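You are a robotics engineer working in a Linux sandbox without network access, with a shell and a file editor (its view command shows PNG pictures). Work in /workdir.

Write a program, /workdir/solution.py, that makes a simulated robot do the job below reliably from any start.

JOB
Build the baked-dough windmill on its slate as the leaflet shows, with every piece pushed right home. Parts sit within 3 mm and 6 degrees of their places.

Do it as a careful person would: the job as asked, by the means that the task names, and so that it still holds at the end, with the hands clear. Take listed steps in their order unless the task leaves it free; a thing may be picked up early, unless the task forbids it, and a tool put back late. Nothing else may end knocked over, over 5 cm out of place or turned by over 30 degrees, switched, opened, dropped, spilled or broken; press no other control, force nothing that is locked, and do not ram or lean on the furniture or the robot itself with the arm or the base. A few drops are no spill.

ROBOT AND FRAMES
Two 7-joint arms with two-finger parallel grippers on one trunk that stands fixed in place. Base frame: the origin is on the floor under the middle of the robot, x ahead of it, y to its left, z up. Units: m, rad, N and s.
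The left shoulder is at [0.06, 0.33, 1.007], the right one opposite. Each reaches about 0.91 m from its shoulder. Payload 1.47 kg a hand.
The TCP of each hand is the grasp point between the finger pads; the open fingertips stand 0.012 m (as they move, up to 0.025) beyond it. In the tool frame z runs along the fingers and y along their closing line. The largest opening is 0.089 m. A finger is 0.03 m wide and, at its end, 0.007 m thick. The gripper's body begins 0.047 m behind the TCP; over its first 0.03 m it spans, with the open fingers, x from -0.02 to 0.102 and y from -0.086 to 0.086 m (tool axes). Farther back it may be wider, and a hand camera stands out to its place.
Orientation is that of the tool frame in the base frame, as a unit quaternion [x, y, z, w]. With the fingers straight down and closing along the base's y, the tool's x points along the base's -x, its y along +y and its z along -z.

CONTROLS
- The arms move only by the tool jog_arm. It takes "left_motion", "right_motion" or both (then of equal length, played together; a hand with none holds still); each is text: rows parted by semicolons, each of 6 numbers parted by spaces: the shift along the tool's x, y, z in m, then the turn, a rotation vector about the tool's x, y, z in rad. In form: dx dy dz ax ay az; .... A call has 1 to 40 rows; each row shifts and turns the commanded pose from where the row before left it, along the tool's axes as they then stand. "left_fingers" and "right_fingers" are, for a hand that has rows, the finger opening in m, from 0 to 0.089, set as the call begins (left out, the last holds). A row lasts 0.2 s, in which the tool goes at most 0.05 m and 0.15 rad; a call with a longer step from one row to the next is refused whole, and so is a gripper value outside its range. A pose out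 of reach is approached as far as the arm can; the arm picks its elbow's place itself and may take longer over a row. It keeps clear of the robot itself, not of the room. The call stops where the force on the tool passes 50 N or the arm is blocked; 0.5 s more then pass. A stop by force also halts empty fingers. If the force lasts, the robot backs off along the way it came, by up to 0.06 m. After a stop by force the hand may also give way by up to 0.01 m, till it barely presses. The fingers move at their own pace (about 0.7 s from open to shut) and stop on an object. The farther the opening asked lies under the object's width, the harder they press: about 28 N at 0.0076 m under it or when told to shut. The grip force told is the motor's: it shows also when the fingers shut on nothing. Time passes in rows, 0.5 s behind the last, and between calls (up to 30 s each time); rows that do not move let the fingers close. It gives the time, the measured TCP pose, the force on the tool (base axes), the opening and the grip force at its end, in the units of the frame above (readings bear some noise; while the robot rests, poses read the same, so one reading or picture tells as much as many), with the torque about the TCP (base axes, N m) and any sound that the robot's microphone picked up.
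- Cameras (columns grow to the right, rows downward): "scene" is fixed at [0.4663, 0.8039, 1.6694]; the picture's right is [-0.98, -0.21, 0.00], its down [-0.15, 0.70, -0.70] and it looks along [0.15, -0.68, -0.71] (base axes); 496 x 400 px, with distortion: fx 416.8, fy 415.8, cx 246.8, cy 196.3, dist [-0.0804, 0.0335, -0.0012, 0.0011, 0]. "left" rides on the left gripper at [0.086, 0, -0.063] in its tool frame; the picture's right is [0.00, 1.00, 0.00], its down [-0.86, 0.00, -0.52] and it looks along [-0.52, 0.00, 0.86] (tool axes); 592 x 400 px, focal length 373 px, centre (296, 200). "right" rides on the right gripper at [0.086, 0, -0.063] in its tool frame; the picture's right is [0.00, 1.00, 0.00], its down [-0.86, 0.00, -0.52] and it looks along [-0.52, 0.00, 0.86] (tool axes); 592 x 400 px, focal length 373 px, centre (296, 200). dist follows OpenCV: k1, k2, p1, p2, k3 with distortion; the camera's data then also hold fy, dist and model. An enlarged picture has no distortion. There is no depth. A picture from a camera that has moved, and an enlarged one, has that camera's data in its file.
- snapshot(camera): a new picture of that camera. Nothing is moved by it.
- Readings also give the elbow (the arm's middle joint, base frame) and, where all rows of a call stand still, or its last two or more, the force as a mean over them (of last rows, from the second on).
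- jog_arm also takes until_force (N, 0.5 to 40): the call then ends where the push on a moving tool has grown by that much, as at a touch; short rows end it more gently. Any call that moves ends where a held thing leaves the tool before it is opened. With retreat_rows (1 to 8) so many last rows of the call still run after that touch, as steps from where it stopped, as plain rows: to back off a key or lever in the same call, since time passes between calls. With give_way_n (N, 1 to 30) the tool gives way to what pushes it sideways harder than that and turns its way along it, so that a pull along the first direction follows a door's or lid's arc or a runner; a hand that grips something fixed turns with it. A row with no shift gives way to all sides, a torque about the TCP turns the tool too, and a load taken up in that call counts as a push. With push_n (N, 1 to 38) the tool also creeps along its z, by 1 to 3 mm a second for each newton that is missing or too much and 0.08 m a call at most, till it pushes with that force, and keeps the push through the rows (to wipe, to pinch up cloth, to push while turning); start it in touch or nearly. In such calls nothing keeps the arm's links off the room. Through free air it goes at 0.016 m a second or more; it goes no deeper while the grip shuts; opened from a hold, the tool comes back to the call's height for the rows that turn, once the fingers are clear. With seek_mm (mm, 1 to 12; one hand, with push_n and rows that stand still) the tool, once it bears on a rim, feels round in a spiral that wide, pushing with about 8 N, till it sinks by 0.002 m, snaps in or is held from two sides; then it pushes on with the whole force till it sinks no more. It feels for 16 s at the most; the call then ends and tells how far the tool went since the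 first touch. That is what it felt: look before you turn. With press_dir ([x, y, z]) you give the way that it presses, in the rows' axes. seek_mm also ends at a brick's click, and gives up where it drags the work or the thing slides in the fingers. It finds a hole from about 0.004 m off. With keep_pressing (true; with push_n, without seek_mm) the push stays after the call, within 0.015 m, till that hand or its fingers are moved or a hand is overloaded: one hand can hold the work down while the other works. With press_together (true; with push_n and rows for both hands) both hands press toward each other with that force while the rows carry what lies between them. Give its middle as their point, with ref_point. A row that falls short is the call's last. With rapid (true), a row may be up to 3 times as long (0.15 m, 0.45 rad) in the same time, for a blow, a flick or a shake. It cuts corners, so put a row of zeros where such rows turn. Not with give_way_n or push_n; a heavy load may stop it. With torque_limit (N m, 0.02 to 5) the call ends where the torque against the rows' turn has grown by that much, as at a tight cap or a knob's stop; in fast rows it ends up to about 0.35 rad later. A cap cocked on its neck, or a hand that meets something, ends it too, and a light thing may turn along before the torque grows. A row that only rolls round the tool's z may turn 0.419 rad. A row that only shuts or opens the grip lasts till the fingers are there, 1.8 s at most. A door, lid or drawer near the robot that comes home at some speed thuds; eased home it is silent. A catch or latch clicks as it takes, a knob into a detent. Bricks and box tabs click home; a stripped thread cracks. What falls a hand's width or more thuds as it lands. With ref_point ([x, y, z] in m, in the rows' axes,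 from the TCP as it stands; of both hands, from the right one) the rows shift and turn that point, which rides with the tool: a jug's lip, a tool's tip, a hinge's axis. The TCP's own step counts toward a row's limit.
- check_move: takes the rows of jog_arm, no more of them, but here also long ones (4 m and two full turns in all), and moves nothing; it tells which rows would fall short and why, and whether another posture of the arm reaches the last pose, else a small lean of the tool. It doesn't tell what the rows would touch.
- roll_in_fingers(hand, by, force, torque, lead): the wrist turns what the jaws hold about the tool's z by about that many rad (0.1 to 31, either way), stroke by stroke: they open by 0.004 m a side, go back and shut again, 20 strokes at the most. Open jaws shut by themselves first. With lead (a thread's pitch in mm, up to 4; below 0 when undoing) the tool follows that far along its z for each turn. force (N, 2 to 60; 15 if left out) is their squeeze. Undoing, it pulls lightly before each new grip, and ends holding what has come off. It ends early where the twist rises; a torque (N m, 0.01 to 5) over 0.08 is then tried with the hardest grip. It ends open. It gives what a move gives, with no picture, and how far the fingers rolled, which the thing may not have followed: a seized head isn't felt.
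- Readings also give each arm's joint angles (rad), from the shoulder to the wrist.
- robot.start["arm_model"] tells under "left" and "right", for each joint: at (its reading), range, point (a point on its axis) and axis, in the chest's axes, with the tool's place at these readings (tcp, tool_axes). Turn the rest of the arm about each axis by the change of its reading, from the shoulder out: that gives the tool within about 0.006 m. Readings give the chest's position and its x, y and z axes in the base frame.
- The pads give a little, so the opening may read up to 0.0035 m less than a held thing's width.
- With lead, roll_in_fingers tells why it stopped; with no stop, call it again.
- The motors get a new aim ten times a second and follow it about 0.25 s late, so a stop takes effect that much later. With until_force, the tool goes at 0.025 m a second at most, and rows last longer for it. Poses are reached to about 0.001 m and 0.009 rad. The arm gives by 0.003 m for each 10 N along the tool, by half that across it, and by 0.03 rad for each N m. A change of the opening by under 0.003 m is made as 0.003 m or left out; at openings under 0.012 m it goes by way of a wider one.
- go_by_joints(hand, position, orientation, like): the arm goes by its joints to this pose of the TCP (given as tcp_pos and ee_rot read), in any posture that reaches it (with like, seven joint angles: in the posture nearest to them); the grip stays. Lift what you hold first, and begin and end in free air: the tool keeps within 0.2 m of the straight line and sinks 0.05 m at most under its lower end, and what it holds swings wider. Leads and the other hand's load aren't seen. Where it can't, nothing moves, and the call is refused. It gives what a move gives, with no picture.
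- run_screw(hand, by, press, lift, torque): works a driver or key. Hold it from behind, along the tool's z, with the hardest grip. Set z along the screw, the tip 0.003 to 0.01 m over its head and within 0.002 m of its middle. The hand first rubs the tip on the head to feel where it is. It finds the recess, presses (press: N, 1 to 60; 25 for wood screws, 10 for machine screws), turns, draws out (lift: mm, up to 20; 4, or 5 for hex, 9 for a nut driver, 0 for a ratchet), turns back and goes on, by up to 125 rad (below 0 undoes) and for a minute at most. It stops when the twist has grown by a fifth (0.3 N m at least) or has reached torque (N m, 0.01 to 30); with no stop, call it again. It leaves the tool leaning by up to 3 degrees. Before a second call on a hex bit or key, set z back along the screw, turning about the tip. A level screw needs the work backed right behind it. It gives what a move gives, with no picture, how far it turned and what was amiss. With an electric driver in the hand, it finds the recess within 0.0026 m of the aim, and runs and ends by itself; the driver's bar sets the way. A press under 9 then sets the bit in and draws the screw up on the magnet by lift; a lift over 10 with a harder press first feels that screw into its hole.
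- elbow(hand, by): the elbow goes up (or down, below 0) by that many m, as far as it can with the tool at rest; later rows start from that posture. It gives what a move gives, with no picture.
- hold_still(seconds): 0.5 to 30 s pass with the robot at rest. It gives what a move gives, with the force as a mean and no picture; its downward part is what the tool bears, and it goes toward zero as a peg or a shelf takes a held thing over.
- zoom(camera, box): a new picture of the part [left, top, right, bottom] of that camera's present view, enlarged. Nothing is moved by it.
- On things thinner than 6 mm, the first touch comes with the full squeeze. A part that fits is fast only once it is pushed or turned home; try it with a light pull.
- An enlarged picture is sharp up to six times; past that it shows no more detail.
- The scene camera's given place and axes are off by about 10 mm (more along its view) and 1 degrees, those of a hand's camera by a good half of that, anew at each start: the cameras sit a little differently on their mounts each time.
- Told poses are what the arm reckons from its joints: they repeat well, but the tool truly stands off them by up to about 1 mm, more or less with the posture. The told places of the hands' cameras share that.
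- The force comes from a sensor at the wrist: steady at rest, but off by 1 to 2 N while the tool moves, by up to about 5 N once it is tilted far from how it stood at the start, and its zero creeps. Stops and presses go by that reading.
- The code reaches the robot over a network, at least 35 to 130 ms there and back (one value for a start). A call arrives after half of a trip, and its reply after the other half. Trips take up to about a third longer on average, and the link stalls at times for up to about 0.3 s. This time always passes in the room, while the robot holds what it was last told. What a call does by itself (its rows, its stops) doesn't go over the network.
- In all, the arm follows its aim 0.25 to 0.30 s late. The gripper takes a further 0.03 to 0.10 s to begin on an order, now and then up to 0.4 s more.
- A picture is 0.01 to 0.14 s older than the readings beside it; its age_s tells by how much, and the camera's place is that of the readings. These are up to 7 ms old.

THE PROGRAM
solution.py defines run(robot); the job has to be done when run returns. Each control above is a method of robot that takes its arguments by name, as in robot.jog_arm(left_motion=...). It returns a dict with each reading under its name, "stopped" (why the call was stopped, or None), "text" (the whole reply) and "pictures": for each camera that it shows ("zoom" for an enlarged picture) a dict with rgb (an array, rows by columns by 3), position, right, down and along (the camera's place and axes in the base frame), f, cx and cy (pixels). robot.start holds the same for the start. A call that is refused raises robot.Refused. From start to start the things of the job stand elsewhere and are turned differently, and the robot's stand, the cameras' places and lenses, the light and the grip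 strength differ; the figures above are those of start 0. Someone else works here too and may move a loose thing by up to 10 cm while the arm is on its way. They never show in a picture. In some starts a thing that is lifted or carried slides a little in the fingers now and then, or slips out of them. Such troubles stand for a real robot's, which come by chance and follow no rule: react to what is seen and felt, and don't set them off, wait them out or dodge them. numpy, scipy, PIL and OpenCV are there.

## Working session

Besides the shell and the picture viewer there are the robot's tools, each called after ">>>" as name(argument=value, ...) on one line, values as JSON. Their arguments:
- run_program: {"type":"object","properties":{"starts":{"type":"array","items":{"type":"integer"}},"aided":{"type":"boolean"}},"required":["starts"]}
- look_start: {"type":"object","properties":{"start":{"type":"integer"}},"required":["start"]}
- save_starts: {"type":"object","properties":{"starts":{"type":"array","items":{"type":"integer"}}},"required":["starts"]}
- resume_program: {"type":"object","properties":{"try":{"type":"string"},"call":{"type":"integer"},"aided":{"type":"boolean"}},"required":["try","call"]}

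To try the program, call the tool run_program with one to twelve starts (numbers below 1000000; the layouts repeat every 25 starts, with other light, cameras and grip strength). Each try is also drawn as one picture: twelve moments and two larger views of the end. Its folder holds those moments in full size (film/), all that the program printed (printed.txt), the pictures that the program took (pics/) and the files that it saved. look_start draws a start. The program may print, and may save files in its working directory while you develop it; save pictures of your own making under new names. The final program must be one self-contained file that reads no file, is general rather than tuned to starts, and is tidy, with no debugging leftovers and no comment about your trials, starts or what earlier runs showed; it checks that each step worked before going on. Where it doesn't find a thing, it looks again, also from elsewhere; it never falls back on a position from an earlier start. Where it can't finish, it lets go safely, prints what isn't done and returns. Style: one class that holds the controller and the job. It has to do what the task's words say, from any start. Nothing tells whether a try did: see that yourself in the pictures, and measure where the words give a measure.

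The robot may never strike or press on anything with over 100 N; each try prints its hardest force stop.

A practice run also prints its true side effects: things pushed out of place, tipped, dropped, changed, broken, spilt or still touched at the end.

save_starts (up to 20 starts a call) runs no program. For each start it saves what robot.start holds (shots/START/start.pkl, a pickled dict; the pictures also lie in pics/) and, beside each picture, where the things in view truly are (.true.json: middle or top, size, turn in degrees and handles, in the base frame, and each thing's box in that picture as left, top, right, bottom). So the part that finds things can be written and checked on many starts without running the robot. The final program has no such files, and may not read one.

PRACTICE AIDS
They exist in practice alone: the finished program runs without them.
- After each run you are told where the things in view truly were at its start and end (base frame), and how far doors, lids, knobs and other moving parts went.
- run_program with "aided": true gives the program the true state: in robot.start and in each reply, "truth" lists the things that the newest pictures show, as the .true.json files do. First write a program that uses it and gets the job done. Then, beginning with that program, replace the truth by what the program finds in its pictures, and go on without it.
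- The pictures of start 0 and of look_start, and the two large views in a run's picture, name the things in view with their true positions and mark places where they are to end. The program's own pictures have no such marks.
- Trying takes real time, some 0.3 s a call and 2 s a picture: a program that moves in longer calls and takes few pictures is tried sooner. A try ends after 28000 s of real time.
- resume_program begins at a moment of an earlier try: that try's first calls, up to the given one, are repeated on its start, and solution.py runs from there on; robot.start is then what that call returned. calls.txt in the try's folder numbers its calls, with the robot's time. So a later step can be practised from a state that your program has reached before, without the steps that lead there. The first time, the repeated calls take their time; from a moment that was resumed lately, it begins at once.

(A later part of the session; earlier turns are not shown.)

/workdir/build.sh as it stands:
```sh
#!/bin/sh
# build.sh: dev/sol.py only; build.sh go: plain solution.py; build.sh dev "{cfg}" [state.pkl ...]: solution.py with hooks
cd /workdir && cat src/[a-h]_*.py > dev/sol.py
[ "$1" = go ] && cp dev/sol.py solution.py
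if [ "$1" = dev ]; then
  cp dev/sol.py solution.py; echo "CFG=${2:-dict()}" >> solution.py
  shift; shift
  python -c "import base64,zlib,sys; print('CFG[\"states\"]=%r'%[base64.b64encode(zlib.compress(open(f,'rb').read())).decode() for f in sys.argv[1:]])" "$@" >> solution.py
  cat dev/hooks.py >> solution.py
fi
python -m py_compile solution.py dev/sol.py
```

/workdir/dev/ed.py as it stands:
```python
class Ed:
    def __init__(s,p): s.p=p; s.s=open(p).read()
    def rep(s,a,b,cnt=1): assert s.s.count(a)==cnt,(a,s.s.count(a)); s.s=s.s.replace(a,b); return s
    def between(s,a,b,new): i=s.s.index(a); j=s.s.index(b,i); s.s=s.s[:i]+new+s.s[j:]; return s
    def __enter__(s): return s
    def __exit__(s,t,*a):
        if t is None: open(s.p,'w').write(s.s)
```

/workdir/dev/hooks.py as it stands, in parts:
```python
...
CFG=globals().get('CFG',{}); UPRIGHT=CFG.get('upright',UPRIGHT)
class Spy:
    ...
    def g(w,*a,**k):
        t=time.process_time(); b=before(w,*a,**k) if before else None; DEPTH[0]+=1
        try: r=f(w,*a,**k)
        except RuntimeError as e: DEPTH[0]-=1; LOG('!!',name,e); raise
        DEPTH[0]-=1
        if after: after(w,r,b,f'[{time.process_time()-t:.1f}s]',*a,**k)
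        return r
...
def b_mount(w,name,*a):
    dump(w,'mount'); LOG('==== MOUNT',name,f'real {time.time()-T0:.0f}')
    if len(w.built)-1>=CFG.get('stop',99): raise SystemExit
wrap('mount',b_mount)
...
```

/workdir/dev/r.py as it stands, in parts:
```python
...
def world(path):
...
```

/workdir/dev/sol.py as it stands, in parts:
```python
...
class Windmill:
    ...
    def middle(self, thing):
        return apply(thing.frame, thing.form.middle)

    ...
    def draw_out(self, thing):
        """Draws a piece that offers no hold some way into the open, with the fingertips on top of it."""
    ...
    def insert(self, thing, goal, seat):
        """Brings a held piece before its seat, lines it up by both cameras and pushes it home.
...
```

```bash
cd /workdir && cat src/c_parts.py && cat src/f_plan.py
```

```text
# ---------------------------------------------------------------- the kit
# Every piece is drawn as it is mounted: z points away from its seat, y to the back of the mill.

TABLE = 0.74
HOLE = 10.5
LAST_RESORT = 8
TOWER = np.array([0, 25, 0]) * MM


def tab(colour):
    return solid(np.vstack([box(30, 8, (0, -6.5)), box(27, 6, (-9, -9))]), colour)


def slot(x, y, z=0, across=False):
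    wide, deep = (4.6, 15.6) if across else (15.6, 4.6)
    return block((x - wide, x + wide), (y - deep, y + deep), (z - HOLE, z))


def bore(x, y, radius, z=0, depth=HOLE):
    return turned([(radius, z - depth), (radius, z)], centre=(x, y))


def rounded(wide, deep, radius):
    arc = ring(radius, 0, 24)[:, :2]
    return arc + np.sign(arc) * (np.array([wide, deep]) / 2 - radius)


def wall(wide, patches):
    return shape([block(wide - 0.8, 7.6, (0, 51.8), 'brown'), tab('brown')] + [slab(p, 1, (-4.1, 4.1), 'dark') for p in patches])


def window(x):
    return [(x - 7, 20), (x + 7, 20), (x - 7, 36), (x + 7, 36)]


def fence():
    pickets = [slab([(x - 3.4, 0), (x + 3.4, 0), (x - 3.4, 29), (x + 3.4, 29), (x, 33.6)], 1, (-3.6, 3.6), 'gold')
               for x in np.arange(-25, 26, 12.5)]
    return shape([block(61, 8, (0, 6), 'gold'), block(61, 5.5, (18.2, 25), 'gold'), tab('gold')] + pickets)


def peg(wide, foot, colour):
    return turned([(wide / 2, foot), (wide / 2, foot + 8.5), (wide / 2 - 1.5, foot + 11)], colour, 4)


def storey(foot, socket, wide, colour):
    return shape([turned([(foot / 2 - 0.2, 0.2), (foot / 2 - 4.1, 29.8)], colour, 8), peg(wide, 29.8, colour)],
                 [block(socket + 1.2, socket + 1.2, (0.2, 12))])


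def roof():
    dome = turned([(28, 0), (28, 29.8), (20, 41), (10, 48)], 'dark', 8)
    fan = slab(ring(18, 0, 16, (62, 30))[:, :2], 0, (-6, 6), 'brown', ragged=True)
    return shape([dome, block(14, (28, 59.6), (9.2, 23), 'dark'), fan],
                 [block(23.2, 23.2, (0, 12)), block(11.2, (-28, 16), (15.5, 26.7)), bore(0, 0, 4.5, 48, 15)],
                 [np.insert(ring(half, 0, 4, (0, 21.1))[:, :2], 1, -28.8, axis=1) for half in (6.5, 8.1)])


def sail(colour):
    solids, holes = [turned([(15.8, 0.1), (15.8, 9.9)], colour, 32), block(196, 7.5, (1.8, 8.2), colour)], [block(11.2, 11.2, (0.1, 9.9))]
    for s in (-1, 1):
        solids.append(block((31 * s, 97 * s), (0, 28.8 * s), (2.8, 7.2), colour))
        holes += [block((s * x, s * (x + 8.8)), (s * y, s * (y + 8.8)), (2.8, 7.2)) for x in 34.8 + 12.45 * np.arange(5) for y in (4.3, 16.7)]
    return shape(solids, holes)


def piece(form, folds, grips, flips=False, sunk=None, wheel=False, leans=()):
    """A kind of piece: its shape, the turns that leave it alike, where it may be held, how deep its foot goes into a hole.

    A wheel is small and held by its round rim, so only its square hole shows how it is turned.
    Leans are poses from which a piece that lay face down falls face up.
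    """
    alike = spin(Z, np.arange(folds) * 360 / folds)
    if flips:
        alike = np.vstack([alike, alike @ pose(form.middle) @ spin(X, 180) @ pose(-form.middle)])
    every = stances(form, alike)
    steady = stances(form, alike, 0.17) + [stance for stance in every if folds == 24 and abs(stance[2, 2]) < 0.5]
    return SimpleNamespace(form=form, alike=alike, grips=grips, sunk=sunk, wheel=wheel, stances=every, steady=steady, leans=leans, holds=None)


def grip(axis, xs, ys, zs, cost=0.0, turns=(0,)):
    """Two opposite faces of a box that the pads may press, closing along an axis. A last resort never serves for mounting."""
    return [SimpleNamespace(axis=axis, corners=box(xs, ys, zs) * MM, cost=cost, turn=spin(Z, t)) for t in turns]


def kit():
    door = [(-12, 2), (12, 2)] + [(12 * np.cos(a), 28 + 12 * np.sin(a)) for a in np.linspace(0, np.pi, 9)]
    base = shape([slab(rounded(236, 176, 16), 2, (-12, 0), 'brown'), block(250, 190, (-22, -12), 'slate')],
                 [slot(0, y) for y in (61, -11, -25)] + [slot(x, 25, across=True) for x in (-36, 36)]
                 + [slot(x, -70) for x in (-72, 72)] + [bore(-90, 30, 9.6), bore(90, 58, 15.6), bore(90, -2, 15.6)], spacing=3)
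    step = shape([block(35.5, (-11.6, 7.6), (0, 6.6), 'gold'), block(35.5, (-3.6, 7.6), (6.6, 13.4), 'gold'), tab('gold')],
                 lines=[box(35.8, (-3.6, 7.8), (6.8, 7))[[0, 2, 6, 4]]], spacing=1.5)
    sack = shape([turned([(13, 0), (15, 3), (15, 23), (13, 26.5), (5, 33.5)], 'flour'), turned([(7.2, 33.5), (7.2, 37)], 'dark', 16),
                  turned([(5, 36), (10.5, 42.8)], 'flour', 16, ragged=True)], spacing=1.5)
    sheaf = shape([turned([(9, 0), (9, 30)], 'brown'), turned([(10.5, 30), (10.5, 33)], 'dark'), turned([(9, 33), (15, 55)], 'brown'),
                   turned([(16, 55), (19.5, 62), (20, 70), (12, 73)], 'gold', 16, ragged=True)], spacing=1.5)
    finial = shape([turned([(4, 0), (4, 14)], 'gold', 16), turned([(4, 14), (8.5, 18), (8.5, 26.5), (2, 36)], 'gold')], spacing=1)
    deck = shape([turned([(28, -9), (31, -5), (31, 0)], 'gold', 4), turned([(59.8, 0), (59.8, 7)], 'gold', 8), peg(36, 7, 'gold')],
                 lines=[ring(r, 7.4, 8) for r in (54.5, 57.5)], spacing=2.5)
    axle = shape([turned([(3.5, -42), (4.9, -39.5), (4.9, 51.5), (3.5, 54)], 'brown', 4), block(17.6, 17.6, (0.2, 11.8), 'brown')], spacing=1.5)
    cap = shape([turned([(13, 0.2), (13, 9.8)], 'brown', 32)], [block(11.2, 11.2, (0.2, 9.8))], spacing=1)
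    endwise = grip(2, 26, 6, (-9, 52), LAST_RESORT)
    wide_wall = grip(1, 78, 8, (0, 52)) + grip(0, 80, 6, (0, 52), 1.0) + endwise
    hub = (grip(1, 1, 32, (0, 10)) + grip(1, 1, 32, (0, 10), 0.3, (-60, -45, -30, -15, 15, 30, 45, 60))
           + grip(1, (66, 96), (-3.8, 28.8), (2, 8), LAST_RESORT))
    leans = at_mm(-98, 0, 0) @ spin(Y, [-45, -55]) @ at_mm(98, 0, 0)

    def storey_grips(foot, wide):
        sides = (1, 0.36 * foot, foot - 1, (1, 12))
        return grip(1, wide - 2, wide, (30, 38.5)) + grip(*sides, 1.5) + grip(*sides, LAST_RESORT, [45])

    return {
        'base': piece(base, 1, []),
        'rack': piece(shape([block(208, 199, (-14, 0), 'wood')], spacing=4), 2, []),
        'two-window wall': piece(wall(80, [window(-18), window(18)]), 2, wide_wall, sunk=0),
        'door wall': piece(wall(80, [door]), 2, wide_wall, sunk=0),
        'one-window wall': piece(wall(63, [window(0)]), 2, grip(1, 60, 8, (0, 52)) + grip(0, 62.8, 6, (0, 52), 1.0) + endwise, sunk=0),
        'flour sack': piece(sack, 24, grip(1, 1, 30, (3, 23)) + grip(2, 10, 10, (0, 43), LAST_RESORT)),
        'doorstep': piece(step, 1, grip(0, 36, (-8, 7), (0, 12)) + grip(1, 34, (-12, 8), (0, 6), 0.3)
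                          + grip(2, 27, (-2, 3), (-9, 14), 0.6), sunk=0),
        'wheat sheaf': piece(sheaf, 24, grip(1, 1, 39.5, (58, 71)) + grip(1, 1, 18, (2, 29), 0.5), sunk=HOLE),
        'picket fence': piece(fence(), 2, grip(1, 56, 7.5, (0, 29)) + grip(0, 62, 6, (0, 24), 1.0)
                              + grip(2, 26, 6, (-9, 33.6), LAST_RESORT), sunk=0),
        'gallery deck': piece(deck, 4, grip(1, 34, 36, (7, 15.5)) + grip(1, 56, 62, (-5, 0), 1.5)),
        'large storey': piece(storey(72, 36, 30, 'brown'), 4, storey_grips(72, 30)),
        'medium storey': piece(storey(64, 30, 25, 'brown'), 4, storey_grips(64, 25)),
        'small storey': piece(storey(56, 25, 22, 'brown'), 4, storey_grips(56, 22)),
        'roof': piece(roof(), 1, grip(0, 56, 23, (0, 30)) + grip(2, 18, 18, (0, 48), 2) + grip(0, 12, (50, 74), (24, 42), LAST_RESORT)),
        'finial': piece(finial, 24, grip(1, 1, 17, (18, 27)), sunk=HOLE),
        'axle': piece(axle, 4, grip(1, 16, 18, (0, 12)) + grip(1, 9, 10, (26, 50), LAST_RESORT), flips=True),
        'dark sail': piece(sail('dark'), 2, hub, leans=leans),
        'light sail': piece(sail('gold'), 2, hub, leans=leans),
        'hub cap': piece(cap, 4, grip(1, 1, 26, (0, 10), 0, range(0, 90, 15)) + grip(2, 18, 18, (0, 10), LAST_RESORT), flips=True, wheel=True),
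    }


def leaflet():
    """The pieces in their order: each with what carries it, its seat on that, and how far (mm) it goes in or down along a wall."""
    across = spin(Z, 90)
    return [('two-window wall', 'base', at_mm(0, 61.5, 0), 9), ('door wall', 'base', at_mm(0, -11.5, 0), 9),
            ('one-window wall', 'base', at_mm(-36.3, 25, 0) @ across, 52), ('one-window wall', 'base', at_mm(36.3, 25, 0) @ across, 52),
            ('flour sack', 'base', at_mm(90, 58, -HOLE), HOLE), ('flour sack', 'base', at_mm(90, -2, -HOLE), HOLE),
            ('doorstep', 'base', at_mm(0, -25, 0), 52), ('wheat sheaf', 'base', at_mm(-90, 30, -HOLE), HOLE),
            ('picket fence', 'base', at_mm(-72, -70, 0), 9), ('picket fence', 'base', at_mm(72, -70, 0), 9),
            ('gallery deck', 'base', at_mm(0, 25, 52), 9), ('large storey', 'gallery deck', at_mm(0, 0, 7), 11),
            ('medium storey', 'large storey', at_mm(0, 0, 30), 11), ('small storey', 'medium storey', at_mm(0, 0, 30), 11),
            ('roof', 'small storey', at_mm(0, 0, 30), 11), ('finial', 'roof', at_mm(0, 0, 34.6), 14),
            ('axle', 'roof', at_mm(0, -28, 21.1) @ spin(X, 90), 42), ('dark sail', 'axle', at_mm(0, 0, 12), 42),
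            ('light sail', 'axle', at_mm(0, 0, 22) @ across, 32), ('hub cap', 'axle', at_mm(0, 0, 32), 22)]


# ---------------------------------------------------------------- grasps and paths

SPHERE = directions(500)
PLAY = 9
BACK_OFF = at_mm(0, 0, -70)


def holds(kind):
    """The ways to hold a piece: tool poses in its frame, the widths between the pads, costs for each hand, and groups that point alike."""
    if kind.holds is None:
        rows, heads, spans = [], [], []
        for grip, angle in product(kind.grips, range(0, 360, 15)):
            low, high = grip.corners.min(axis=0), grip.corners.max(axis=0)
            closing, width = np.eye(3)[grip.axis], (high - low)[grip.axis]
            forward_axis = apply(spin(closing, angle), np.roll(closing, 1))
            frame = grip.turn @ framed((low + high) / 2, np.cross(closing, forward_axis), closing, forward_axis)
            both = [frame @ pose(-Z * 0.018) @ spin(Z, turn) for turn in (0, 180)]
            fresh = []
            for flip, head in enumerate(both):
                if not any(np.abs(kind.alike @ head - known).max(axis=(1, 2)).min() < 1e-5 and span == width for known, span in zip(heads, spans)):
                    fresh.append((len(heads), flip))
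                    heads.append(head)
                    spans.append(width)
            lines = [[0] if c else np.linspace(a, b, int((b - a) / MM) + 1) for a, b, c in zip(low, high, closing)]
            face = apply(inv(frame) @ grip.turn, np.stack(np.meshgrid(*lines), axis=-1).reshape(-1, 3))[:, ::2]
            x, y, z = apply(inv(frame), kind.form.cloud).T
            middle = apply(inv(frame), kind.form.middle)[::2]
            for side in np.array([0, -4, 4, -8, 8, -11, 11, -15, 15]) * MM if fresh else ():
                under = face[np.abs(face[:, 0] - side) < 13 * MM]
                if len(under) < 8:
                    continue
                wider = (np.abs(x - side) < 16.5 * MM) & (np.abs(np.abs(y) - width / 2 - 11 * MM) < 10 * MM)
                deepest = min(z[wider].min(initial=1) - 1.3 * MM, z[np.abs(x - side) < 28 * MM].min() + 50 * MM,
                              under[:, 1].min() + np.clip(np.ptp(under[:, 1]) - 1.2 * MM, 7.5 * MM, 24 * MM))
                for end in deepest - np.array([0, 1.5, 3, 4.5, 6.5, 9, 12, 15]) * MM:
                    patch = under[under[:, 1] < end - MM]
                    if len(patch) >= 6 and end - patch[:, 1].min() > 4.9 * MM:
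                        cost = (grip.cost + 0.6 * np.log(max(1, 14 * MM / (end - patch[:, 1].min()))) + 0.4 * np.log(max(1, 6 * MM / length(patch.std(axis=0))))
                                + abs(patch[:, 0].mean() - side) / 0.04 + length(patch.mean(axis=0) - middle) / 0.12)
                        rows += [(number, side * (1 - 2 * flip), end - tip(width), width, cost) for number, flip in fresh]
        group, side, depth, widths, costs = np.array(rows).T
        group, heads = group.astype(int), np.array(heads)
        tools = heads[group] @ pose(np.column_stack([side, 0 * side, depth + 0.018]))
        _, first, group = np.unique(group, return_index=True, return_inverse=True)
        kind.holds = SimpleNamespace(tools=tools, widths=widths, costs=np.tile(costs, (2, 1)), makeshift=costs >= LAST_RESORT, group=group,
                                     heads=tools[first], spans=widths[first])
    return kind.holds


def openings(width):
    """The openings (mm) between which the fingers go on a thing of some width."""
    narrow = round(width / MM)
    return min(89, narrow + PLAY), narrow


def nearness(form, frame, cloud, within=0.03):
    """The least gap between a shape at a pose and a cloud of points."""
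    points = apply(inv(frame), cloud)
    points = points[np.all((points > form.corners.min(axis=0) - within) & (points < form.corners.max(axis=0) + within), axis=1)]
    return min(gap_to(body, points).min(initial=within) for body in form.solids)


def effort(arm, tools, spare=0.0):
    """How awkward tool poses are for an arm; endless where it cannot reach them."""
    angles, room = posture(arm, tools)
    costs = (np.clip(1 - room / 0.03, 0, 1) + 2 * np.maximum(np.abs(angles[:, 6]) - 2.3, 0) + 0.05 * np.abs(angles[:, 6])
             + 0.2 * np.abs(angles[:, 4]) + np.maximum(0.6 - angles[:, 5], 0) + 2 * np.maximum(angles[:, 3] - 2.4, 0))
    inboard = tools[:, 1, 3] * np.sign(arm.shoulder[1]) < -0.22
    return np.where(at_ease(arm, angles, tools, spare) & (room > 0.006) & (np.abs(angles[:, 6]) < 2.8) & ~inboard, costs, np.inf)


def straight(start, end, stride=0.035):
    """The poses of a straight move, one for each row."""
    turn = turn_of(inv(start) @ end)
    count = max(1, int(np.ceil(max(length((end - start)[:3, 3]) / stride, length(turn) / 0.12))))
    shares = np.arange(1, count + 1)[:, None] / count
    return pose(shares * (end - start)[:3, 3]) @ start @ pose(turn=shares * turn)


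def swing(arm, start, end):
    """The poses on the way that the joints take evenly, kept from sagging."""
    (first, last), _ = posture(arm, np.array([start, end]))
    count = int(np.abs(last - first).max() / 0.1) + 2
    path = forward(arm, first + np.linspace(0, 1, count)[1:, None] * (last - first))[0]
    path[:, 2, 3] = np.maximum(path[:, 2, 3], min(start[2, 3], end[2, 3]))
    path[-1] = end
    return np.vstack([straight(a, b, 0.045) for a, b in zip([start, *path], path)])


def postures_along(arm, angles, path):
    """The postures that an arm takes on a path, or None where it would not keep up."""
    rows = []
    for goal in path:
        angles = follow(arm, follow(arm, angles, goal[None]), goal[None])
        rows.append(angles[0])
    return np.array(rows) if at_ease(arm, np.array(rows), path)[len(rows) // 8:].all() else None


def limbs(arm, angles):
    """Points along the arm from the shoulder to the fingers, for rows of joint angles."""
    tools, points, _ = forward(arm, angles)
    joints = np.concatenate([points[:, [1, 3, 5]], apply(tools, [(0, 0, -0.22), (0, 0, -0.04), (0.07, 0, -0.07)])], axis=1)
    return np.concatenate([joints[:, :-1] + share * np.diff(joints, axis=1) for share in (0.25, 0.5, 0.75, 1)], axis=1)


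def crowding(gaps):
    """What it costs to work with so little room."""
    return np.where(gaps > MM, 2 * np.clip(1 - (gaps - MM) / (7 * MM), 0, 1) ** 2, np.inf)


def least_between(one, other):
    """What a hold that serves at two stations costs at the least."""
    return min(99, (one.grips.costs + one.least + other.least).min())


def viewpoints(target, ways, distance):
    """Tool poses whose camera looks at a target along each of some ways, rolled all round."""
    right = unit(np.cross(ways, X + 2 * Z))
    cameras = np.array([framed(target - distance * w, r, np.cross(w, r), w) for w, r in zip(ways, right)])
    return cameras[:, None] @ spin(Z, np.arange(0, 360, 15)) @ inv(CAMERA)


def slanting(heading, degrees):
    """For each direction of view, the cost of being off one that leans from straight down toward a heading."""
    return 4 * np.arccos(SPHERE @ apply(spin(Z, heading) @ spin(Y, -degrees), -Z))


def nearest_alike(kind, frame, wanted):
    """Of the poses in which a piece looks the same, the one that is turned most like a wanted one."""
    frames = frame @ kind.alike
    return frames[np.einsum('nij,ij->n', frames[:, :3, :3], wanted[:3, :3]).argmax()]


def offset(kind, frame, wanted):
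    """How far (m) and by what angle a piece is off a wanted pose."""
    frame = nearest_alike(kind, frame, wanted)
    angle = length(turn_of(inv(wanted) @ frame)) if len(kind.alike) < 24 else np.arccos(min(1, frame[:3, 2] @ wanted[:3, 2]))
    return length(apply(frame, kind.form.middle) - apply(wanted, kind.form.middle)), angle
```

```bash
cd /workdir && cat dev/w8.py dev/w6.py dev/r.py; tail -30 runs/026_start174/log.txt | cut -c1-170; grep -n "" runs/026_start159/log.txt | awk '$2>=585 && $2<=612' | cut -c1-170 | tail -22
```

```text
from r import *
np.set_printoptions(precision=2,suppress=True,linewidth=200)
for f in sys.argv[1:]:
    w,V,s=world(f); t=w.all[s['i']]
    name,carrier,place,depth=leaflet()[len(w.built)-1]
    seat=SimpleNamespace(parent=next(b for b in w.built if b.name==carrier),place=place,depth=depth*MM)
    for n in range(4):
        t0=time.process_time(); p=w.route(t,seat)
        if not p: print('NONE',time.process_time()-t0); break
        print(name,p.hand,'final' if p.target.seat is seat else 'rest',round(p.cost,1),'w',round(p.width*1000),'src z',(p.start@p.tool)[:3,2],'dst z',(p.goal@p.tool)[:3,2],'x',(p.goal@p.tool)[:3,0],'at',(p.goal@p.tool)[:3,3].tolist(),'up',p.goal[2,:3],f'{time.process_time()-t0:.1f}')
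        if p.target.seat is seat: break
        t.frame=p.goal
        if w.settled(t) is p.goal: t.frame=levelled(p.goal,0.752); print('falls')
# offline drop test: python dev/w6.py RUNDIR N [names]
from r import *
import os
d=sys.argv[1]; N=int(sys.argv[2]); names=sys.argv[3:]; rng=np.random.default_rng(1); done=set()
for f in sorted(glob.glob(d+'/s*_mount.pkl')):
    w,V,s=world(f); name,carrier,place,depth=leaflet()[len(w.built)-1]
    if name in done or (names and not any(n in name for n in names)): continue
    done.add(name)
    seat=SimpleNamespace(parent=next(b for b in w.built if b.name==carrier),place=place,depth=depth*MM)
    t=next(t for t in w.pieces if t.name==name and not any(t is b for b in w.built)); k=t.kind; t0=time.process_time(); out=[]; src=w.middle(t)[:2]; dst=apply(seat.parent.frame,place[:3,3])[:2]
    others=w.cloud(t,w.board,w.rack,w.base); edges=w.cloud(t)
    for st in k.stances:
        res=''
        for i in range(N):
            for _ in range(500):
                p=src+(dst-src)*rng.uniform()+rng.normal(size=2)*0.04
                fr=np.float64(lying(k.form,(spin(Z,rng.uniform(0,360))@st)[None],p[None],w.ground)[0]); feet=apply(fr,k.form.feet); low=feet[feet[:,2]<feet[:,2].min()+MM]
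                if p[0]<w.back()-0.02 and np.ptp(w.ground(np.vstack([low[:,:2],p])))<1e-4 and abs(low[0,2]-w.ground(p))<2*MM and nearness(k.form,shifted(fr,Z*2*MM),edges)>MM: break
            t.frame=fr; r='x'
            for n in range(1,5):
                try: plan=w.route(t,seat)
                except RuntimeError:
                    src_st=w.station(t,t.frame,Z*LIFT,w.near(w.middle(t),t)); r=('o' if w.link(src_st,src_st) else '.') if n==1 else 'X'; break
                if plan.target.seat is seat: r=str(n); break
                t.frame=plan.goal
            res+=r
            if r in '.oXx' and 'V' in os.environ: print(r,(apply(inv(w.base.frame),apply(fr,k.form.middle))*1000).round(),fr[:3,2].round(1))
        out.append(f"{'%+.1f%+.1f%+.1f'%tuple(st[2,:3])}{'*' if any(np.allclose(st,x) for x in k.steady) else ''}:{res}")
    print(name,len(holds(k).tools),' '.join(out).replace('+0.0','0').replace('-0.0','0').replace('1.0','1'),f'{time.process_time()-t0:.0f}s',flush=True)
# replay helpers
import sys,pickle,time,json,glob; sys.path.insert(0,'dev')
from sol import *
from PIL import Image
exec(open('dev/hooks.py').read().split("def dump(")[0])
class Dummy:
    class Refused(Exception): pass
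    start=pickle.load(open('shots/1/start.pkl','rb'))
_K=kit()
import sol; sol.kit=lambda:_K
def world(path):
    s=pickle.load(open(path,'rb')); w=Windmill(Dummy); restore(w,s); w.now=s['now']; d=path.rsplit('/',1)[0]
    V=[]; calls=[int(l.split()[0]) for l in open(d+'/calls.txt') if l.split()[-1] in('snapshot','zoom')] if glob.glob(d+'/calls.txt') else [4,7,9,11,13,15,17,19,21,25,27,29,31,33,35,37,39]
    files=sorted((f for f in glob.glob(d+'/pics/*.png') if '/000_' not in f),key=lambda f:int(f.rsplit('/',1)[1].split('_')[0])); files=dict(zip(calls[::-1],files[::-1]))
    for i in s.get('views',[]):
        f=files[i['n']]; p=json.load(open(f[:-3]+'json')); p['rgb']=np.array(Image.open(f).convert('RGB'))
        pl=i['place'] if 'place' in i else np.array(w.now[i['hand']+'_tcp_pos']) if path.endswith(('reg.pkl','spot.pkl')) and 0 else (framed(p['position'],p['right'],p['down'],p['along'])@inv(CAMERA))[:3,3]
        v=view_of(p,i['hand'],pl+w.lenses[i['hand']].shift,i['opening'],w.lenses); v.screens.append((gripper(*[round(i['oo']/MM)]*2),i['other'],2*MM)); v.rgb=p['rgb']; V.append(v)
    w.all=[w.base,w.rack,w.board]+w.pieces
    return w,V,s
def draw(v,items,scale=1.5,crop=None,gamma=0.75,colour=(0,255,255)):
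    im=cv2.resize((255*(v.rgb/255.)**gamma).astype(np.uint8),None,fx=scale,fy=scale,interpolation=cv2.INTER_CUBIC); allp=[]
    for form,frame,others in items:
        s=sighting(v,form,frame,others)
        if not len(s.points): continue
        uv=pixels(v,apply(inv(camera(v))@frame,s.points)); allp.append(uv)
        for u in uv: cv2.circle(im,tuple(np.round(((u+.5)*scale-.5)*16).astype(int)),11,colour,-1,cv2.LINE_AA,4)
    if crop and allp:
        c=(np.vstack(allp).min(0)+np.vstack(allp).max(0))/2*scale; im=cv2.getRectSubPix(im,crop,tuple(map(float,c)))
    elif crop: im=np.zeros((crop[1],crop[0],3),np.uint8)
    return im
def sheet(ims,cols,name='dev/v.png'):
    ims=[cv2.resize(i,ims[0].shape[1::-1]) for i in ims]; ims=list(ims)+[np.zeros_like(ims[0])]*(-len(ims)%cols)
    cv2.imwrite(name,np.vstack([np.hstack(ims[i:i+cols]) for i in range(0,len(ims),cols)])[...,::-1])
def terr(w,t,T):
    c=[(length(w.middle(t)-x['centre']),x) for x in T or [] if TN.get(x['name'],x['name'])==t.name]
    return min(c,key=lambda a:a[0]) if c else (None,None)
 420  1093s    hunt picket fence 0.29 [628.1 111.2 774.9] err [-0.4  0.1  6.9] y105.2/105 t94.3/93 [0.2s]
 420  1093s    hunt picket fence 0.6 [628.3 110.6 768.4] err [-0.2 -0.4  0.4] y-75.6/105 t93.3/93 [0.4s]
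 420  1093s   !! route the picket fence offers no hold that takes it to its seat
 420  1093s   seek picket fence
 427  1115s    hunt picket fence 0.16 [617.6 113.4 786.1] err [-11.    2.3  18.1] y107.0/105 t0.3/93 [0.4s]
 427  1115s    hunt picket fence 0.21 [624.9 123.5 768. ] err [-3.7 12.4  0. ] y103.9/105 t95.9/93 [0.2s]
 427  1115s    hunt picket fence 0.58 [628.2 110.5 768.4] err [-0.3 -0.5  0.4] y-75.6/105 t92.9/93 [0.4s]
 427  1115s   !! route the picket fence offers no hold that takes it to its seat
 427  1115s   seek picket fence
 434  1138s    hunt picket fence 0.15 [618.4 113.4 786.6] err [-10.2   2.4  18.6] y105.2/105 t0.2/93 [0.3s]
 434  1138s    hunt picket fence 0.29 [627.6 112.6 773. ] err [-1.   1.5  5. ] y105.0/105 t93.3/93 [0.2s]
 434  1138s    hunt picket fence 0.61 [628.3 110.5 768.6] err [-0.3 -0.6  0.6] y-75.6/105 t93.3/93 [0.3s]
 434  1138s   !! route the picket fence offers no hold that takes it to its seat
 434  1138s   seek picket fence
 441  1161s    hunt picket fence 0.16 [619.8 122.1 772.8] err [-8.8 11.1  4.8] y114.0/105 t0.4/93 [0.3s]
 441  1161s    hunt picket fence 0.26 [628.3 111.7 775.2] err [-0.3  0.7  7.2] y105.4/105 t89.0/93 [0.2s]
 441  1161s    hunt picket fence 0.6 [628.6 110.5 768.5] err [-0.  -0.5  0.5] y-75.5/105 t93.2/93 [0.3s]
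 441  1161s   !! route the picket fence offers no hold that takes it to its seat
 441  1161s   seek picket fence
 448  1183s    hunt picket fence 0.16 [625.6 108.  772.8] err [-3.  -3.1  4.8] y150.8/105 t0.3/93 [0.4s]
 448  1183s    hunt picket fence 0.3 [627.7 112.7 773. ] err [-0.8  1.7  5. ] y104.1/105 t95.5/93 [0.2s]
 448  1183s    hunt picket fence 0.59 [628.5 110.6 768.6] err [-0.1 -0.4  0.6] y-75.5/105 t93.4/93 [0.4s]
 448  1183s   !! route the picket fence offers no hold that takes it to its seat
 448  1183s   seek picket fence
 455  1206s    hunt picket fence 0.16 [620.5 120.4 773.6] err [-8.1  9.4  5.6] y116.9/105 t0.3/93 [0.4s]
 455  1206s    hunt picket fence 0.31 [628.  112.2 770.5] err [-0.6  1.2  2.5] y103.7/105 t98.7/93 [0.2s]
 455  1206s    hunt picket fence 0.59 [628.4 110.6 768.4] err [-0.2 -0.4  0.4] y104.6/105 t93.6/93 [0.4s]
 455  1206s   !! route the picket fence offers no hold that takes it to its seat
 455  1206s  !! mount mounting the picket fence did not work
 457  1215s  END 9 real 2340
383: 585  1451s     STOP stopped in row 14 (right hand): the held thing left the tool; the commanded pose is now the measured one [ 561.5 -228.3  959.4] F [2.0, -0.8, -0.
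384: 585  1451s     TEXT ['heard: thud']
385: 585  1451s    !! travel the light sail slipped out
386: 585  1451s   !! insert the light sail slipped out
387: 585  1451s   seek light sail
388: 592  1482s    hunt light sail 0.09 [ 526.2 -236.7  756.9]  [0.3s]
389: 592  1482s    hunt light sail 0.1 [ 537.  -242.6  851.2]  [0.1s]
390: 592  1482s    hunt light sail 0.13 [ 535.6 -256.9  846.5]  [0.3s]
391: 599  1511s    hunt light sail 0.71 [ 541.  -325.9  756.7]  [0.4s]
392: 606  1533s    hunt light sail 0.27 [ 538.1 -324.4  756.9]  [0.3s]
393: 606  1533s    hunt light sail 0.71 [ 541.  -326.1  756.9]  [0.1s]
394: 606  1533s    hunt light sail 0.7 [ 541.  -326.1  757. ]  [0.5s]
395: 606  1533s   route light sail right REST 2.44 w 32 z src [-0.0, -0.0, -1.0] dst [0.0, -0.0, -1.0] [3.3s]
396: 609  1550s     spot light sail 0.73 moved [0.2 0.3]  [0.0s]
397: 611  1555s     free  [ 541.  -325.4  779.9] F [0.8, -0.7, -0.5] M [0.12, 0.12, 0.01]
```

```bash
cd /workdir && ./build.sh && cat > dev/w9.py <<'E'
from r import *
np.set_printoptions(precision=3,suppress=True,linewidth=200)
for f in sys.argv[1:]:
    w,V,s=world(f); t=w.all[s['i']]; cur=[None]
    w.park=lambda h:None
    def tr(h,g,o=None,**k): cur[0]=g; print('  go',h,g[:3,3],g[:3,2],o,k); return True
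    w.travel=tr; w.glide=tr; w.tool=lambda h:cur[0]
    print(t.name,w.middle(t)); t0=time.process_time()
    try: w.draw_out(t)
    except RuntimeError as e: print(e,w.middle(t),time.process_time()-t0)
E
python dev/w9.py runs/026_start174/s0455_route.pkl runs/026_start159/s0606_route.pkl; python dev/w8.py runs/026_start174/s0455_route.pkl runs/026_start159/s0606_route.pkl; ls runs/026_start174/*route.pkl | tail -12; grep -n "slipped" runs/026_start174/log.txt | cut -c1-120
```

```text
picket fence [0.628 0.111 0.768]
  go left [0.644 0.117 0.873] [-0.169 -0.084 -0.982] 0.004 {}
  go left [0.633 0.111 0.805] [-0.169 -0.084 -0.982] 0.01 {}
  go left [0.633 0.111 0.793] [-0.169 -0.084 -0.982] 0.001 {'until_force': 2.5}
  go left [0.679 0.117 0.793] [-0.169 -0.084 -0.982] 0.003 {'until_force': 6}
  go left [0.691 0.123 0.869] [-0.169 -0.084 -0.982] 0.01 {}
the picket fence offered no hold where it lay [0.652 0.114 0.768] 0.29417955299999976
light sail [ 0.541 -0.326  0.757]
  go right [ 0.541 -0.326  0.864] [ 0.051  0.037 -0.998] 0.004 {}
  go right [ 0.545 -0.323  0.794] [ 0.051  0.037 -0.998] 0.01 {}
  go right [ 0.545 -0.323  0.782] [ 0.051  0.037 -0.998] 0.001 {'until_force': 2.5}
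  go right [ 0.516 -0.371  0.782] [ 0.051  0.037 -0.998] 0.003 {'until_force': 6}
  go right [ 0.513 -0.373  0.86 ] [ 0.051  0.037 -0.998] 0.01 {}
the light sail offered no hold where it lay [ 0.527 -0.35   0.757] 0.131645523
picket fence left rest 10.3 w 43 src z [-0.08  0.08 -0.99] dst z [-0.5  -0.01 -0.87] x [ 0.87 -0.01 -0.5 ] at [0.5254738358990356, 0.44992466817244525, 0.7692474374642984] up [ 0.   -1.   -0.01] 0.5
picket fence left final 4.5 w 62 src z [ 0.   -0.87 -0.49] dst z [ 0.5  -0.   -0.87] x [-0.87  0.   -0.5 ] at [0.6186891539304011, -0.10187672603867114, 0.8018273316715487] up [0. 0. 1.] 0.0
light sail right rest 19.6 w 33 src z [-0.26  0.43 -0.87] dst z [0.   1.   0.09] x [-0.   -0.09  1.  ] at [0.5316163787841798, -0.4400967196239091, 0.8820768003259285] up [0.82 0.   0.57] 3.0
falls
light sail right final 2.2 w 32 src z [ 0.  0. -1.] dst z [ 1. -0. -0.] x [-0.  0. -1.] at [0.5565330693727025, 0.07026884077673001, 0.9441246535376543] up [1. 0. 0.] 0.2
runs/026_start174/s0336_route.pkl
runs/026_start174/s0360_route.pkl
runs/026_start174/s0382_route.pkl
runs/026_start174/s0399_route.pkl
runs/026_start174/s0406_route.pkl
runs/026_start174/s0413_route.pkl
runs/026_start174/s0420_route.pkl
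runs/026_start174/s0427_route.pkl
runs/026_start174/s0434_route.pkl
runs/026_start174/s0441_route.pkl
runs/026_start174/s0448_route.pkl
runs/026_start174/s0455_route.pkl
234: 392  1000s    !! travel the picket fence slipped out
235: 392  1000s   !! insert the picket fence slipped out
```

```bash
cd /workdir && python - <<'E'
import sys; sys.path.insert(0,'dev')
from ed import Ed
with Ed('dev/hooks.py') as e: e.rep("if len(w.built)-1>=CFG.get('stop',99): raise SystemExit","if len(w.built)-1>=CFG.get('stop',99) or len(w.built)-1 in CFG.get('stops',()): raise SystemExit")
E
./build.sh dev "dict(cut=0,stops=(10,))" runs/026_start174/s0399_route.pkl runs/026_start159/s0606_route.pkl
```

```text
(no output)
```

>>> resume_program(try="026_start174", call=399, aided=true)

```text
start 174: the program ran to its end; ended at 1370 s after 120 calls; force stops 0; side effects: none; picture: runs/027_start174/film.png
truly, at the start (base frame, m): windmill base middle [0.71, -0.03, 0.763], turned -90.0 degrees; door wall middle [0.522, 0.315, 0.787], turned -90.0 degrees; two-window wall middle [0.574, 0.315, 0.787], turned -90.0 degrees; one-window wall middle [0.626, 0.315, 0.787], turned -90.0 degrees; picket fence middle [0.574, 0.205, 0.778], turned -90.0 degrees; little flour sack middle [0.56, 0.066, 0.773], turned 34.0 degrees; one-window wall middle [0.678, 0.315, 0.787], turned -90.0 degrees; picket fence middle [0.626, 0.205, 0.778], turned -90.0 degrees; little flour sack middle [0.495, 0.036, 0.773], turned -158.0 degrees; doorstep middle [0.452, 0.117, 0.749], turned -71.0 degrees; wheat sheaf middle [0.678, 0.178, 0.792], turned -90.0 degrees; gallery deck middle [0.65, -0.25, 0.765], turned -90.0 degrees; large tower storey middle [0.67, -0.385, 0.772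], turned -90.0 degrees; medium tower storey middle [0.555, -0.395, 0.772], turned -90.0 degrees; small tower storey middle [0.494, -0.3, 0.772], turned 143.0 degrees; dark windmill roof middle [0.525, -0.189, 0.776], turned 0.0 degrees
truly, at the end (base frame, m): windmill base middle [0.71, -0.03, 0.763], turned -90.0 degrees; door wall middle [0.699, -0.03, 0.795], turned 90.0 degrees; two-window wall middle [0.771, -0.029, 0.795], turned -90.0 degrees; one-window wall middle [0.735, -0.066, 0.795], turned -180.0 degrees; picket fence middle [0.641, -0.101, 0.786], turned 90.0 degrees; little flour sack middle [0.769, -0.119, 0.785], turned 62.0 degrees; one-window wall middle [0.735, 0.006, 0.795], turned 0.0 degrees; picket fence middle [0.641, 0.042, 0.786], turned -90.0 degrees; little flour sack middle [0.709, -0.119, 0.785], turned -152.0 degrees; doorstep middle [0.683, -0.03, 0.776], turned -90.0 degrees; wheat sheaf middle [0.74, 0.061, 0.8], turned -91.0 degrees; gallery deck middle [0.65, -0.25, 0.765], turned -90.0 degrees; large tower storey middle [0.67, -0.385, 0.772], turned -90.0 degrees; medium tower storey middle [0.555, -0.395, 0.772], turned -90.0 degrees; small tower storey middle [0.494, -0.3, 0.772], turned 143.0 degrees; dark windmill roof middle [0.525, -0.189, 0.776], turned 0.0 degrees
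Trying again: the picket fence slipped out.
Trying again: the picket fence slipped out.
```

>>> resume_program(try="026_start159", call=606, aided=true)

```text
start 159: the program ran to its end; ended at 2180 s after 298 calls; force stops 0; side effects: none; picture: runs/028_start159/film.png
truly, at the start (base frame, m): windmill base middle [0.61, 0.07, 0.763], turned -90.0 degrees; door wall middle [0.422, 0.415, 0.787], turned -90.0 degrees; two-window wall middle [0.474, 0.415, 0.787], turned -90.0 degrees; one-window wall middle [0.526, 0.415, 0.787], turned -90.0 degrees; picket fence middle [0.474, 0.305, 0.778], turned -90.0 degrees; little flour sack middle [0.398, 0.185, 0.773], turned 16.0 degrees; one-window wall middle [0.578, 0.415, 0.787], turned -90.0 degrees; picket fence middle [0.526, 0.305, 0.778], turned -90.0 degrees; little flour sack middle [0.455, 0.139, 0.773], turned -58.0 degrees; doorstep middle [0.364, 0.237, 0.755], turned -136.0 degrees; wheat sheaf middle [0.578, 0.278, 0.792], turned -90.0 degrees; gallery deck middle [0.55, -0.15, 0.765], turned -90.0 degrees; large tower storey middle [0.558, -0.302, 0.772], turned 148.0 degrees; medium tower storey middle [0.395, -0.275, 0.772], turned 178.0 degrees; small tower storey middle [0.4, -0.19, 0.772], turned 175.0 degrees; dark windmill roof middle [0.425, -0.089, 0.776], turned 0.0 degrees
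truly, at the end (base frame, m): windmill base middle [0.61, 0.07, 0.763], turned -90.0 degrees; door wall middle [0.595, 0.07, 0.796], turned 90.0 degrees; two-window wall middle [0.672, 0.071, 0.795], turned 90.0 degrees; one-window wall middle [0.635, 0.034, 0.795], turned -180.0 degrees; picket fence middle [0.541, -0.001, 0.786], turned -90.0 degrees; little flour sack middle [0.609, -0.019, 0.785], turned 1.0 degrees; one-window wall middle [0.635, 0.107, 0.795], turned 180.0 degrees; picket fence middle [0.541, 0.142, 0.786], turned -90.0 degrees; little flour sack middle [0.669, -0.019, 0.785], turned -45.0 degrees; doorstep middle [0.582, 0.071, 0.776], turned -90.0 degrees; wheat sheaf middle [0.641, 0.161, 0.8], turned -91.0 degrees; gallery deck middle [0.636, 0.07, 0.831], turned -90.0 degrees; large tower storey middle [0.636, 0.07, 0.854], turned 90.0 degrees; medium tower storey middle [0.635, 0.07, 0.884], turned 90.0 degrees; small tower storey middle [0.635, 0.071, 0.914], turned -90.0 degrees; dark windmill roof middle [0.66, 0.071, 0.948], turned -90.0 degrees
Trying again: the right arm was held up on its way.
Trying again: the right arm was held up on its way.
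Trying again: the right arm was held up on its way.
Trying again: the right arm was held up on its way.
Trying again: the right arm was held up on its way.
Trying again: the right arm was held up on its way.
Trying again: the light sail does not go in.
Trying again: the light sail does not show where it was.
```

```bash
cd /workdir; ls runs | tail -3
```

```text
026_start174
027_start174
028_start159
```

```bash
cd /workdir; ls -la --time-style=full-iso runs/027_start174/log.txt runs/028_start159/log.txt runs/027_start174/film.png runs/028_start159/film.png | cut -c30-; grep -E "MOUNT|END|route|!!|VERIFIED|draw_out" runs/027_start174/log.txt | cut -c1-170; echo; grep -vE "reg[0-9]|hunt|free |felt" runs/028_start159/log.txt | cut -c1-220 | head -90
```

```text
778 1970-01-01 00:00:00.000000000 +0000 runs/027_start174/film.png
787 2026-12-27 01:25:44.886094959 +0000 runs/027_start174/log.txt
403 1970-01-01 00:00:00.000000000 +0000 runs/028_start159/film.png
087 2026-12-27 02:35:03.831221940 +0000 runs/028_start159/log.txt
 399  1021s  ==== MOUNT picket fence real 1752
 399  1021s   route picket fence left REST 10.31 w 43 z src [-0.07, -0.05, -1.0] dst [-0.5, -0.01, -0.87] [0.4s]
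 407  1044s    !! travel the picket fence slipped out
 407  1044s   !! set_down the picket fence slipped out
 430  1125s   route picket fence left REST 10.83 w 43 z src [0.02, 0.06, -1.0] dst [-0.26, -0.01, -0.97] [0.4s]
 442  1160s   route picket fence left final 4.54 w 62 z src [0.0, -0.87, -0.49] dst [0.5, -0.0, -0.87] [0.0s]
 450  1183s    !! travel the picket fence slipped out
 450  1183s   !! insert the picket fence slipped out
 473  1267s   route picket fence left SLOT 6.55 w 62 z src [-0.28, -0.82, -0.5] dst [0.5, -0.0, -0.87] [0.3s]
 496  1314s    VERIFIED picket fence err [-0.  -0.5  0.3] y-90.0/90 t0.0/0 local [ 72.5 -70.   12.3]
 496  1314s   route picket fence right final 0.19 w 8 z src [-0.0, -0.0, -1.0] dst [-0.0, -0.0, -1.0] [0.1s]
 519  1369s    VERIFIED picket fence err [-0.4 -0.9  0.3] y-90.0/90 t0.0/0 local [ 71.9 -69.3  12.3]
 519  1369s  ==== MOUNT gallery deck real 2623
 519  1369s  END 10 real 2623

 606  1534s  ==== MOUNT light sail real 2675
 606  1534s   route light sail right REST 19.64 w 33 z src [-0.26, 0.43, -0.87] dst [0.0, 1.0, 0.09] [3.0s]
 609  1547s     spot light sail 0.77 moved [0.8 0.3]  [0.0s]
 614  1556s   picked None o 0.0315 F 8.1 [0.1s]
 617  1568s    STOP  [ 532.9 -440.   893.3] F [3.5, -4.0, -4.9] M [0.7, -0.09, 0.5]
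 617  1568s    let go light sail [3.5, -4.0, -4.9] by force [ 519.6 -367.   833.7]
 619  1571s     STOP stopped in row 6 (right hand): the arm was blocked; the commanded pose is now the measured one [ 532.9 -461.3  892. ] F [3.4, -4.0, -4.7] M [0.72, -0.07, 0.47]
 619  1571s     TEXT ['the right wrist leant on something, up to 38 N', 'stops so far: 1']
 619  1571s   let go None [3.4, -4.0, -4.7] by force None
 620  1572s    TEXT ['the right wrist leant on something, up to 12 N', 'stops so far: 1']
 621  1573s    STOP stopped in row 3 (right hand): the arm was blocked; the commanded pose is now the measured one [ 534.3 -460.7  892.2] F [3.3, -4.1, -4.8] M [0.72, -0.06, 0.45]
 621  1573s    TEXT ['the right wrist leant on something, up to 44 N', 'hardest press of base, trunk or arm so far: 36 N', 'stops so far: 2']
 621  1573s   seek light sail
 622  1575s    STOP stopped in row 4 (right hand): the arm was blocked; the commanded pose is now the measured one [ 533.7 -460.9  945.5] F [3.6, -4.1, -4.9] M [0.73, -0.07, 0.49]
 622  1575s    TEXT ['the right wrist leant on something, up to 31 N', 'hardest press of base, trunk or arm so far: 36 N', 'stops so far: 3']
 622  1575s   !! seek the right arm was held up on its way
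 622  1575s   seek light sail
 623  1576s    STOP stopped in row 4 (right hand): the arm was blocked; the commanded pose is now the measured one [ 533.  -461.8  945.7] F [3.5, -3.9, -4.7] M [0.7, -0.08, 0.49]
 623  1576s    TEXT ['the right wrist leant on something, up to 21 N', 'hardest press of base, trunk or arm so far: 36 N', 'stops so far: 4']
 623  1576s   !! seek the right arm was held up on its way
 623  1576s   seek light sail
 624  1578s    STOP stopped in row 6 (right hand): the arm was blocked; the commanded pose is now the measured one [ 522.2 -470.7  948.2] F [3.4, -2.5, -4.2] M [0.69, -0.15, 0.58]
 624  1578s    TEXT ['the right wrist leant on something, up to 20 N', 'hardest press of base, trunk or arm so far: 36 N', 'stops so far: 5']
 624  1578s   !! seek the right arm was held up on its way
 624  1578s   seek light sail
 625  1580s    STOP stopped in row 4 (right hand): the arm was blocked; the commanded pose is now the measured one [ 519.  -471.7  948.1] F [3.9, -3.4, -4.3] M [0.7, -0.15, 0.66]
 625  1580s    TEXT ['the right wrist leant on something, up to 18 N', 'hardest press of base, trunk or arm so far: 36 N', 'stops so far: 6']
 625  1580s   !! seek the right arm was held up on its way
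 625  1580s   seek light sail
 626  1582s    STOP stopped in row 5 (right hand): the arm was blocked; the commanded pose is now the measured one [ 507.9 -475.8  945.1] F [4.0, -3.3, -4.1] M [0.68, -0.18, 0.7]
 626  1582s    TEXT ['the right wrist leant on something, up to 30 N', 'hardest press of base, trunk or arm so far: 36 N', 'stops so far: 7']
 626  1582s   !! seek the right arm was held up on its way
 626  1582s   seek light sail
 627  1583s    STOP stopped in row 3 (right hand): the arm was blocked; the commanded pose is now the measured one [ 495.7 -479.6  940.4] F [4.1, -4.0, -4.0] M [0.68, -0.17, 0.74]
 627  1583s    TEXT ['the right wrist leant on something, up to 29 N', 'hardest press of base, trunk or arm so far: 36 N', 'stops so far: 8']
 627  1583s   !! seek the right arm was held up on its way
 627  1583s   seek light sail
 628  1585s    TEXT ['the right wrist leant on something, up to 6 N', 'hardest press of base, trunk or arm so far: 36 N', 'stops so far: 8']
 630  1590s    TEXT ['hardest press of base, trunk or arm so far: 36 N', 'stops so far: 8']
 632  1595s    TEXT ['hardest press of base, trunk or arm so far: 36 N', 'stops so far: 8']
 633  1595s   route light sail right final 2.34 w 32 z src [0.0, -0.0, -1.0] dst [1.0, -0.0, -0.0] [0.2s]
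 634  1606s     TEXT ['hardest press of base, trunk or arm so far: 36 N', 'stops so far: 8']
 635  1607s     TEXT ['hardest press of base, trunk or arm so far: 36 N', 'stops so far: 8']
 636  1608s     TEXT ['hardest press of base, trunk or arm so far: 36 N', 'stops so far: 8']
 637  1614s      TEXT ['hardest press of base, trunk or arm so far: 36 N', 'stops so far: 8']
 638  1614s     spot light sail 0.39 moved [1.9 1.1]  [0.0s]
 639  1616s     TEXT ['hardest press of base, trunk or arm so far: 36 N', 'stops so far: 8']
 640  1619s     TEXT ['hardest press of base, trunk or arm so far: 36 N', 'stops so far: 8']
 641  1620s     TEXT ['hardest press of base, trunk or arm so far: 36 N', 'stops so far: 8']
 642  1622s     TEXT ['hardest press of base, trunk or arm so far: 36 N', 'stops so far: 8']
 643  1624s    TEXT ['hardest press of base, trunk or arm so far: 36 N', 'stops so far: 8']
 643  1624s   picked None o 0.0308 F 5.3 [0.2s]
 644  1633s     TEXT ['hardest press of base, trunk or arm so far: 36 N', 'stops so far: 8']
 645  1636s     TEXT ['hardest press of base, trunk or arm so far: 36 N', 'stops so far: 8']
 646  1640s     TEXT ['hardest press of base, trunk or arm so far: 36 N', 'stops so far: 8']
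 646  1640s    watch ['right', 'left'] [ 0.  -0.8 -0.7] [0.6s]
 648  1640s    short [-8.2  2.8 58.6] [-0.6 -3.5  1.9] [6.3 3.6 8.8] home [585.   68.6 945.4] [2.8s]
 649  1645s    TEXT ['hardest press of base, trunk or arm so far: 36 N', 'stops so far: 8']
 651  1645s    short [-0.4  0.4 38.7] [-0.2 -0.8  0.6] [6.  3.7 8.8] home [585.4  68.5 946.1] [0.3s]
 652  1647s    TEXT ['hardest press of base, trunk or arm so far: 36 N', 'stops so far: 8']
 654  1650s     TEXT ['hardest press of base, trunk or arm so far: 36 N', 'stops so far: 8']
 657  1652s     short [ 0.4  0.7 29.6] [ 0.6 -0.4  0.2] [4.4 4.  7.7] home [587.   68.1 945.7] [1.5s]
 657  1652s    slide_in False
 658  1656s    TEXT ['hardest press of base, trunk or arm so far: 36 N', 'stops so far: 8']
 660  1656s    short [-11.4  -4.6  44.8] [ 1.3 -0.9  1.4] [5.8 4.1 8.6] home [587.5  72.7 947. ] [2.8s]
 661  1660s    TEXT ['hardest press of base, trunk or arm so far: 36 N', 'stops so far: 8']
 663  1660s    short [ 0.5  0.3 38.7] [ 0.1 -0.4  0.7] [5.9 3.9 7.8] home [588.3  72.6 947.1] [0.3s]
 664  1662s    TEXT ['hardest press of base, trunk or arm so far: 36 N', 'stops so far: 8']
 666  1666s     TEXT ['hardest press of base, trunk or arm so far: 36 N', 'stops so far: 8']
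 669  1667s     short [-0.4  3.1 32. ] [1.  1.5 1.3] [4.8 3.4 8.3] home [591.7  69.  946.6] [1.4s]
 669  1667s    slide_in False
 670  1671s    TEXT ['hardest press of base, trunk or arm so far: 36 N', 'stops so far: 8']
 672  1671s    short [ 1.4  3.2 43.7] [ 0.2  1.4 -0. ] [5.2 3.6 8.8] home [590.   69.3 945.4] [2.0s]
 673  1674s    TEXT ['hardest press of base, trunk or arm so far: 36 N', 'stops so far: 8']
 675  1674s    short [-2.5 -3.2 38.1] [-1.2  0.2 -1.1] [5.2 4.  8.2] home [590.3  72.6 948.1] [2.3s]
 676  1678s    TEXT ['hardest press of base, trunk or arm so far: 36 N', 'stops so far: 8']
 678  1678s    short [ 0.7  0.2 38.5] [-0.1 -0.1 -0.7] [5.3 4.1 8.7] home [590.6  72.6 948.5] [0.3s]
 679  1680s    TEXT ['hardest press of base, trunk or arm so far: 36 N', 'stops so far: 8']
 681  1684s     TEXT ['hardest press of base, trunk or arm so far: 36 N', 'stops so far: 8']
 684  1685s     short [ 2.7  1.1 28.3] [-0.2 -0.1 -0.9] [3.4 3.8 5.7] home [591.3  71.3 947.1] [1.3s]
 685  1688s     TEXT ['hardest press of base, trunk or arm so far: 36 N', 'stops so far: 8']
 688  1690s     short NONE
 688  1690s    slide_in False
 689  1693s    TEXT ['hardest press of base, trunk or arm so far: 36 N', 'stops so far: 8']
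 691  1693s    short [ 3.6  2.6 47.1] [-0.   0.2  0.9] [4.4 4.1 8.6] home [596.8  70.1 946.5] [2.1s]
 692  1696s    TEXT ['hardest press of base, trunk or arm so far: 36 N', 'stops so far: 8']
 694  1696s    short [-1.1 -0.2 38.7] [0.1 0.1 0.1] [4.7 3.9 7.6] home [597.4  71.2 946.6] [0.3s]
 695  1698s    TEXT ['hardest press of base, trunk or arm so far: 36 N', 'stops so far: 8']
 697  1702s     TEXT ['hardest press of base, trunk or arm so far: 36 N', 'stops so far: 8']
 700  1704s     short [-1.  -0.7 30.5] [ 0.2 -0.7 -0.1] [3.8 3.8 7.8] home [600.   71.8 947.2] [0.3s]
```

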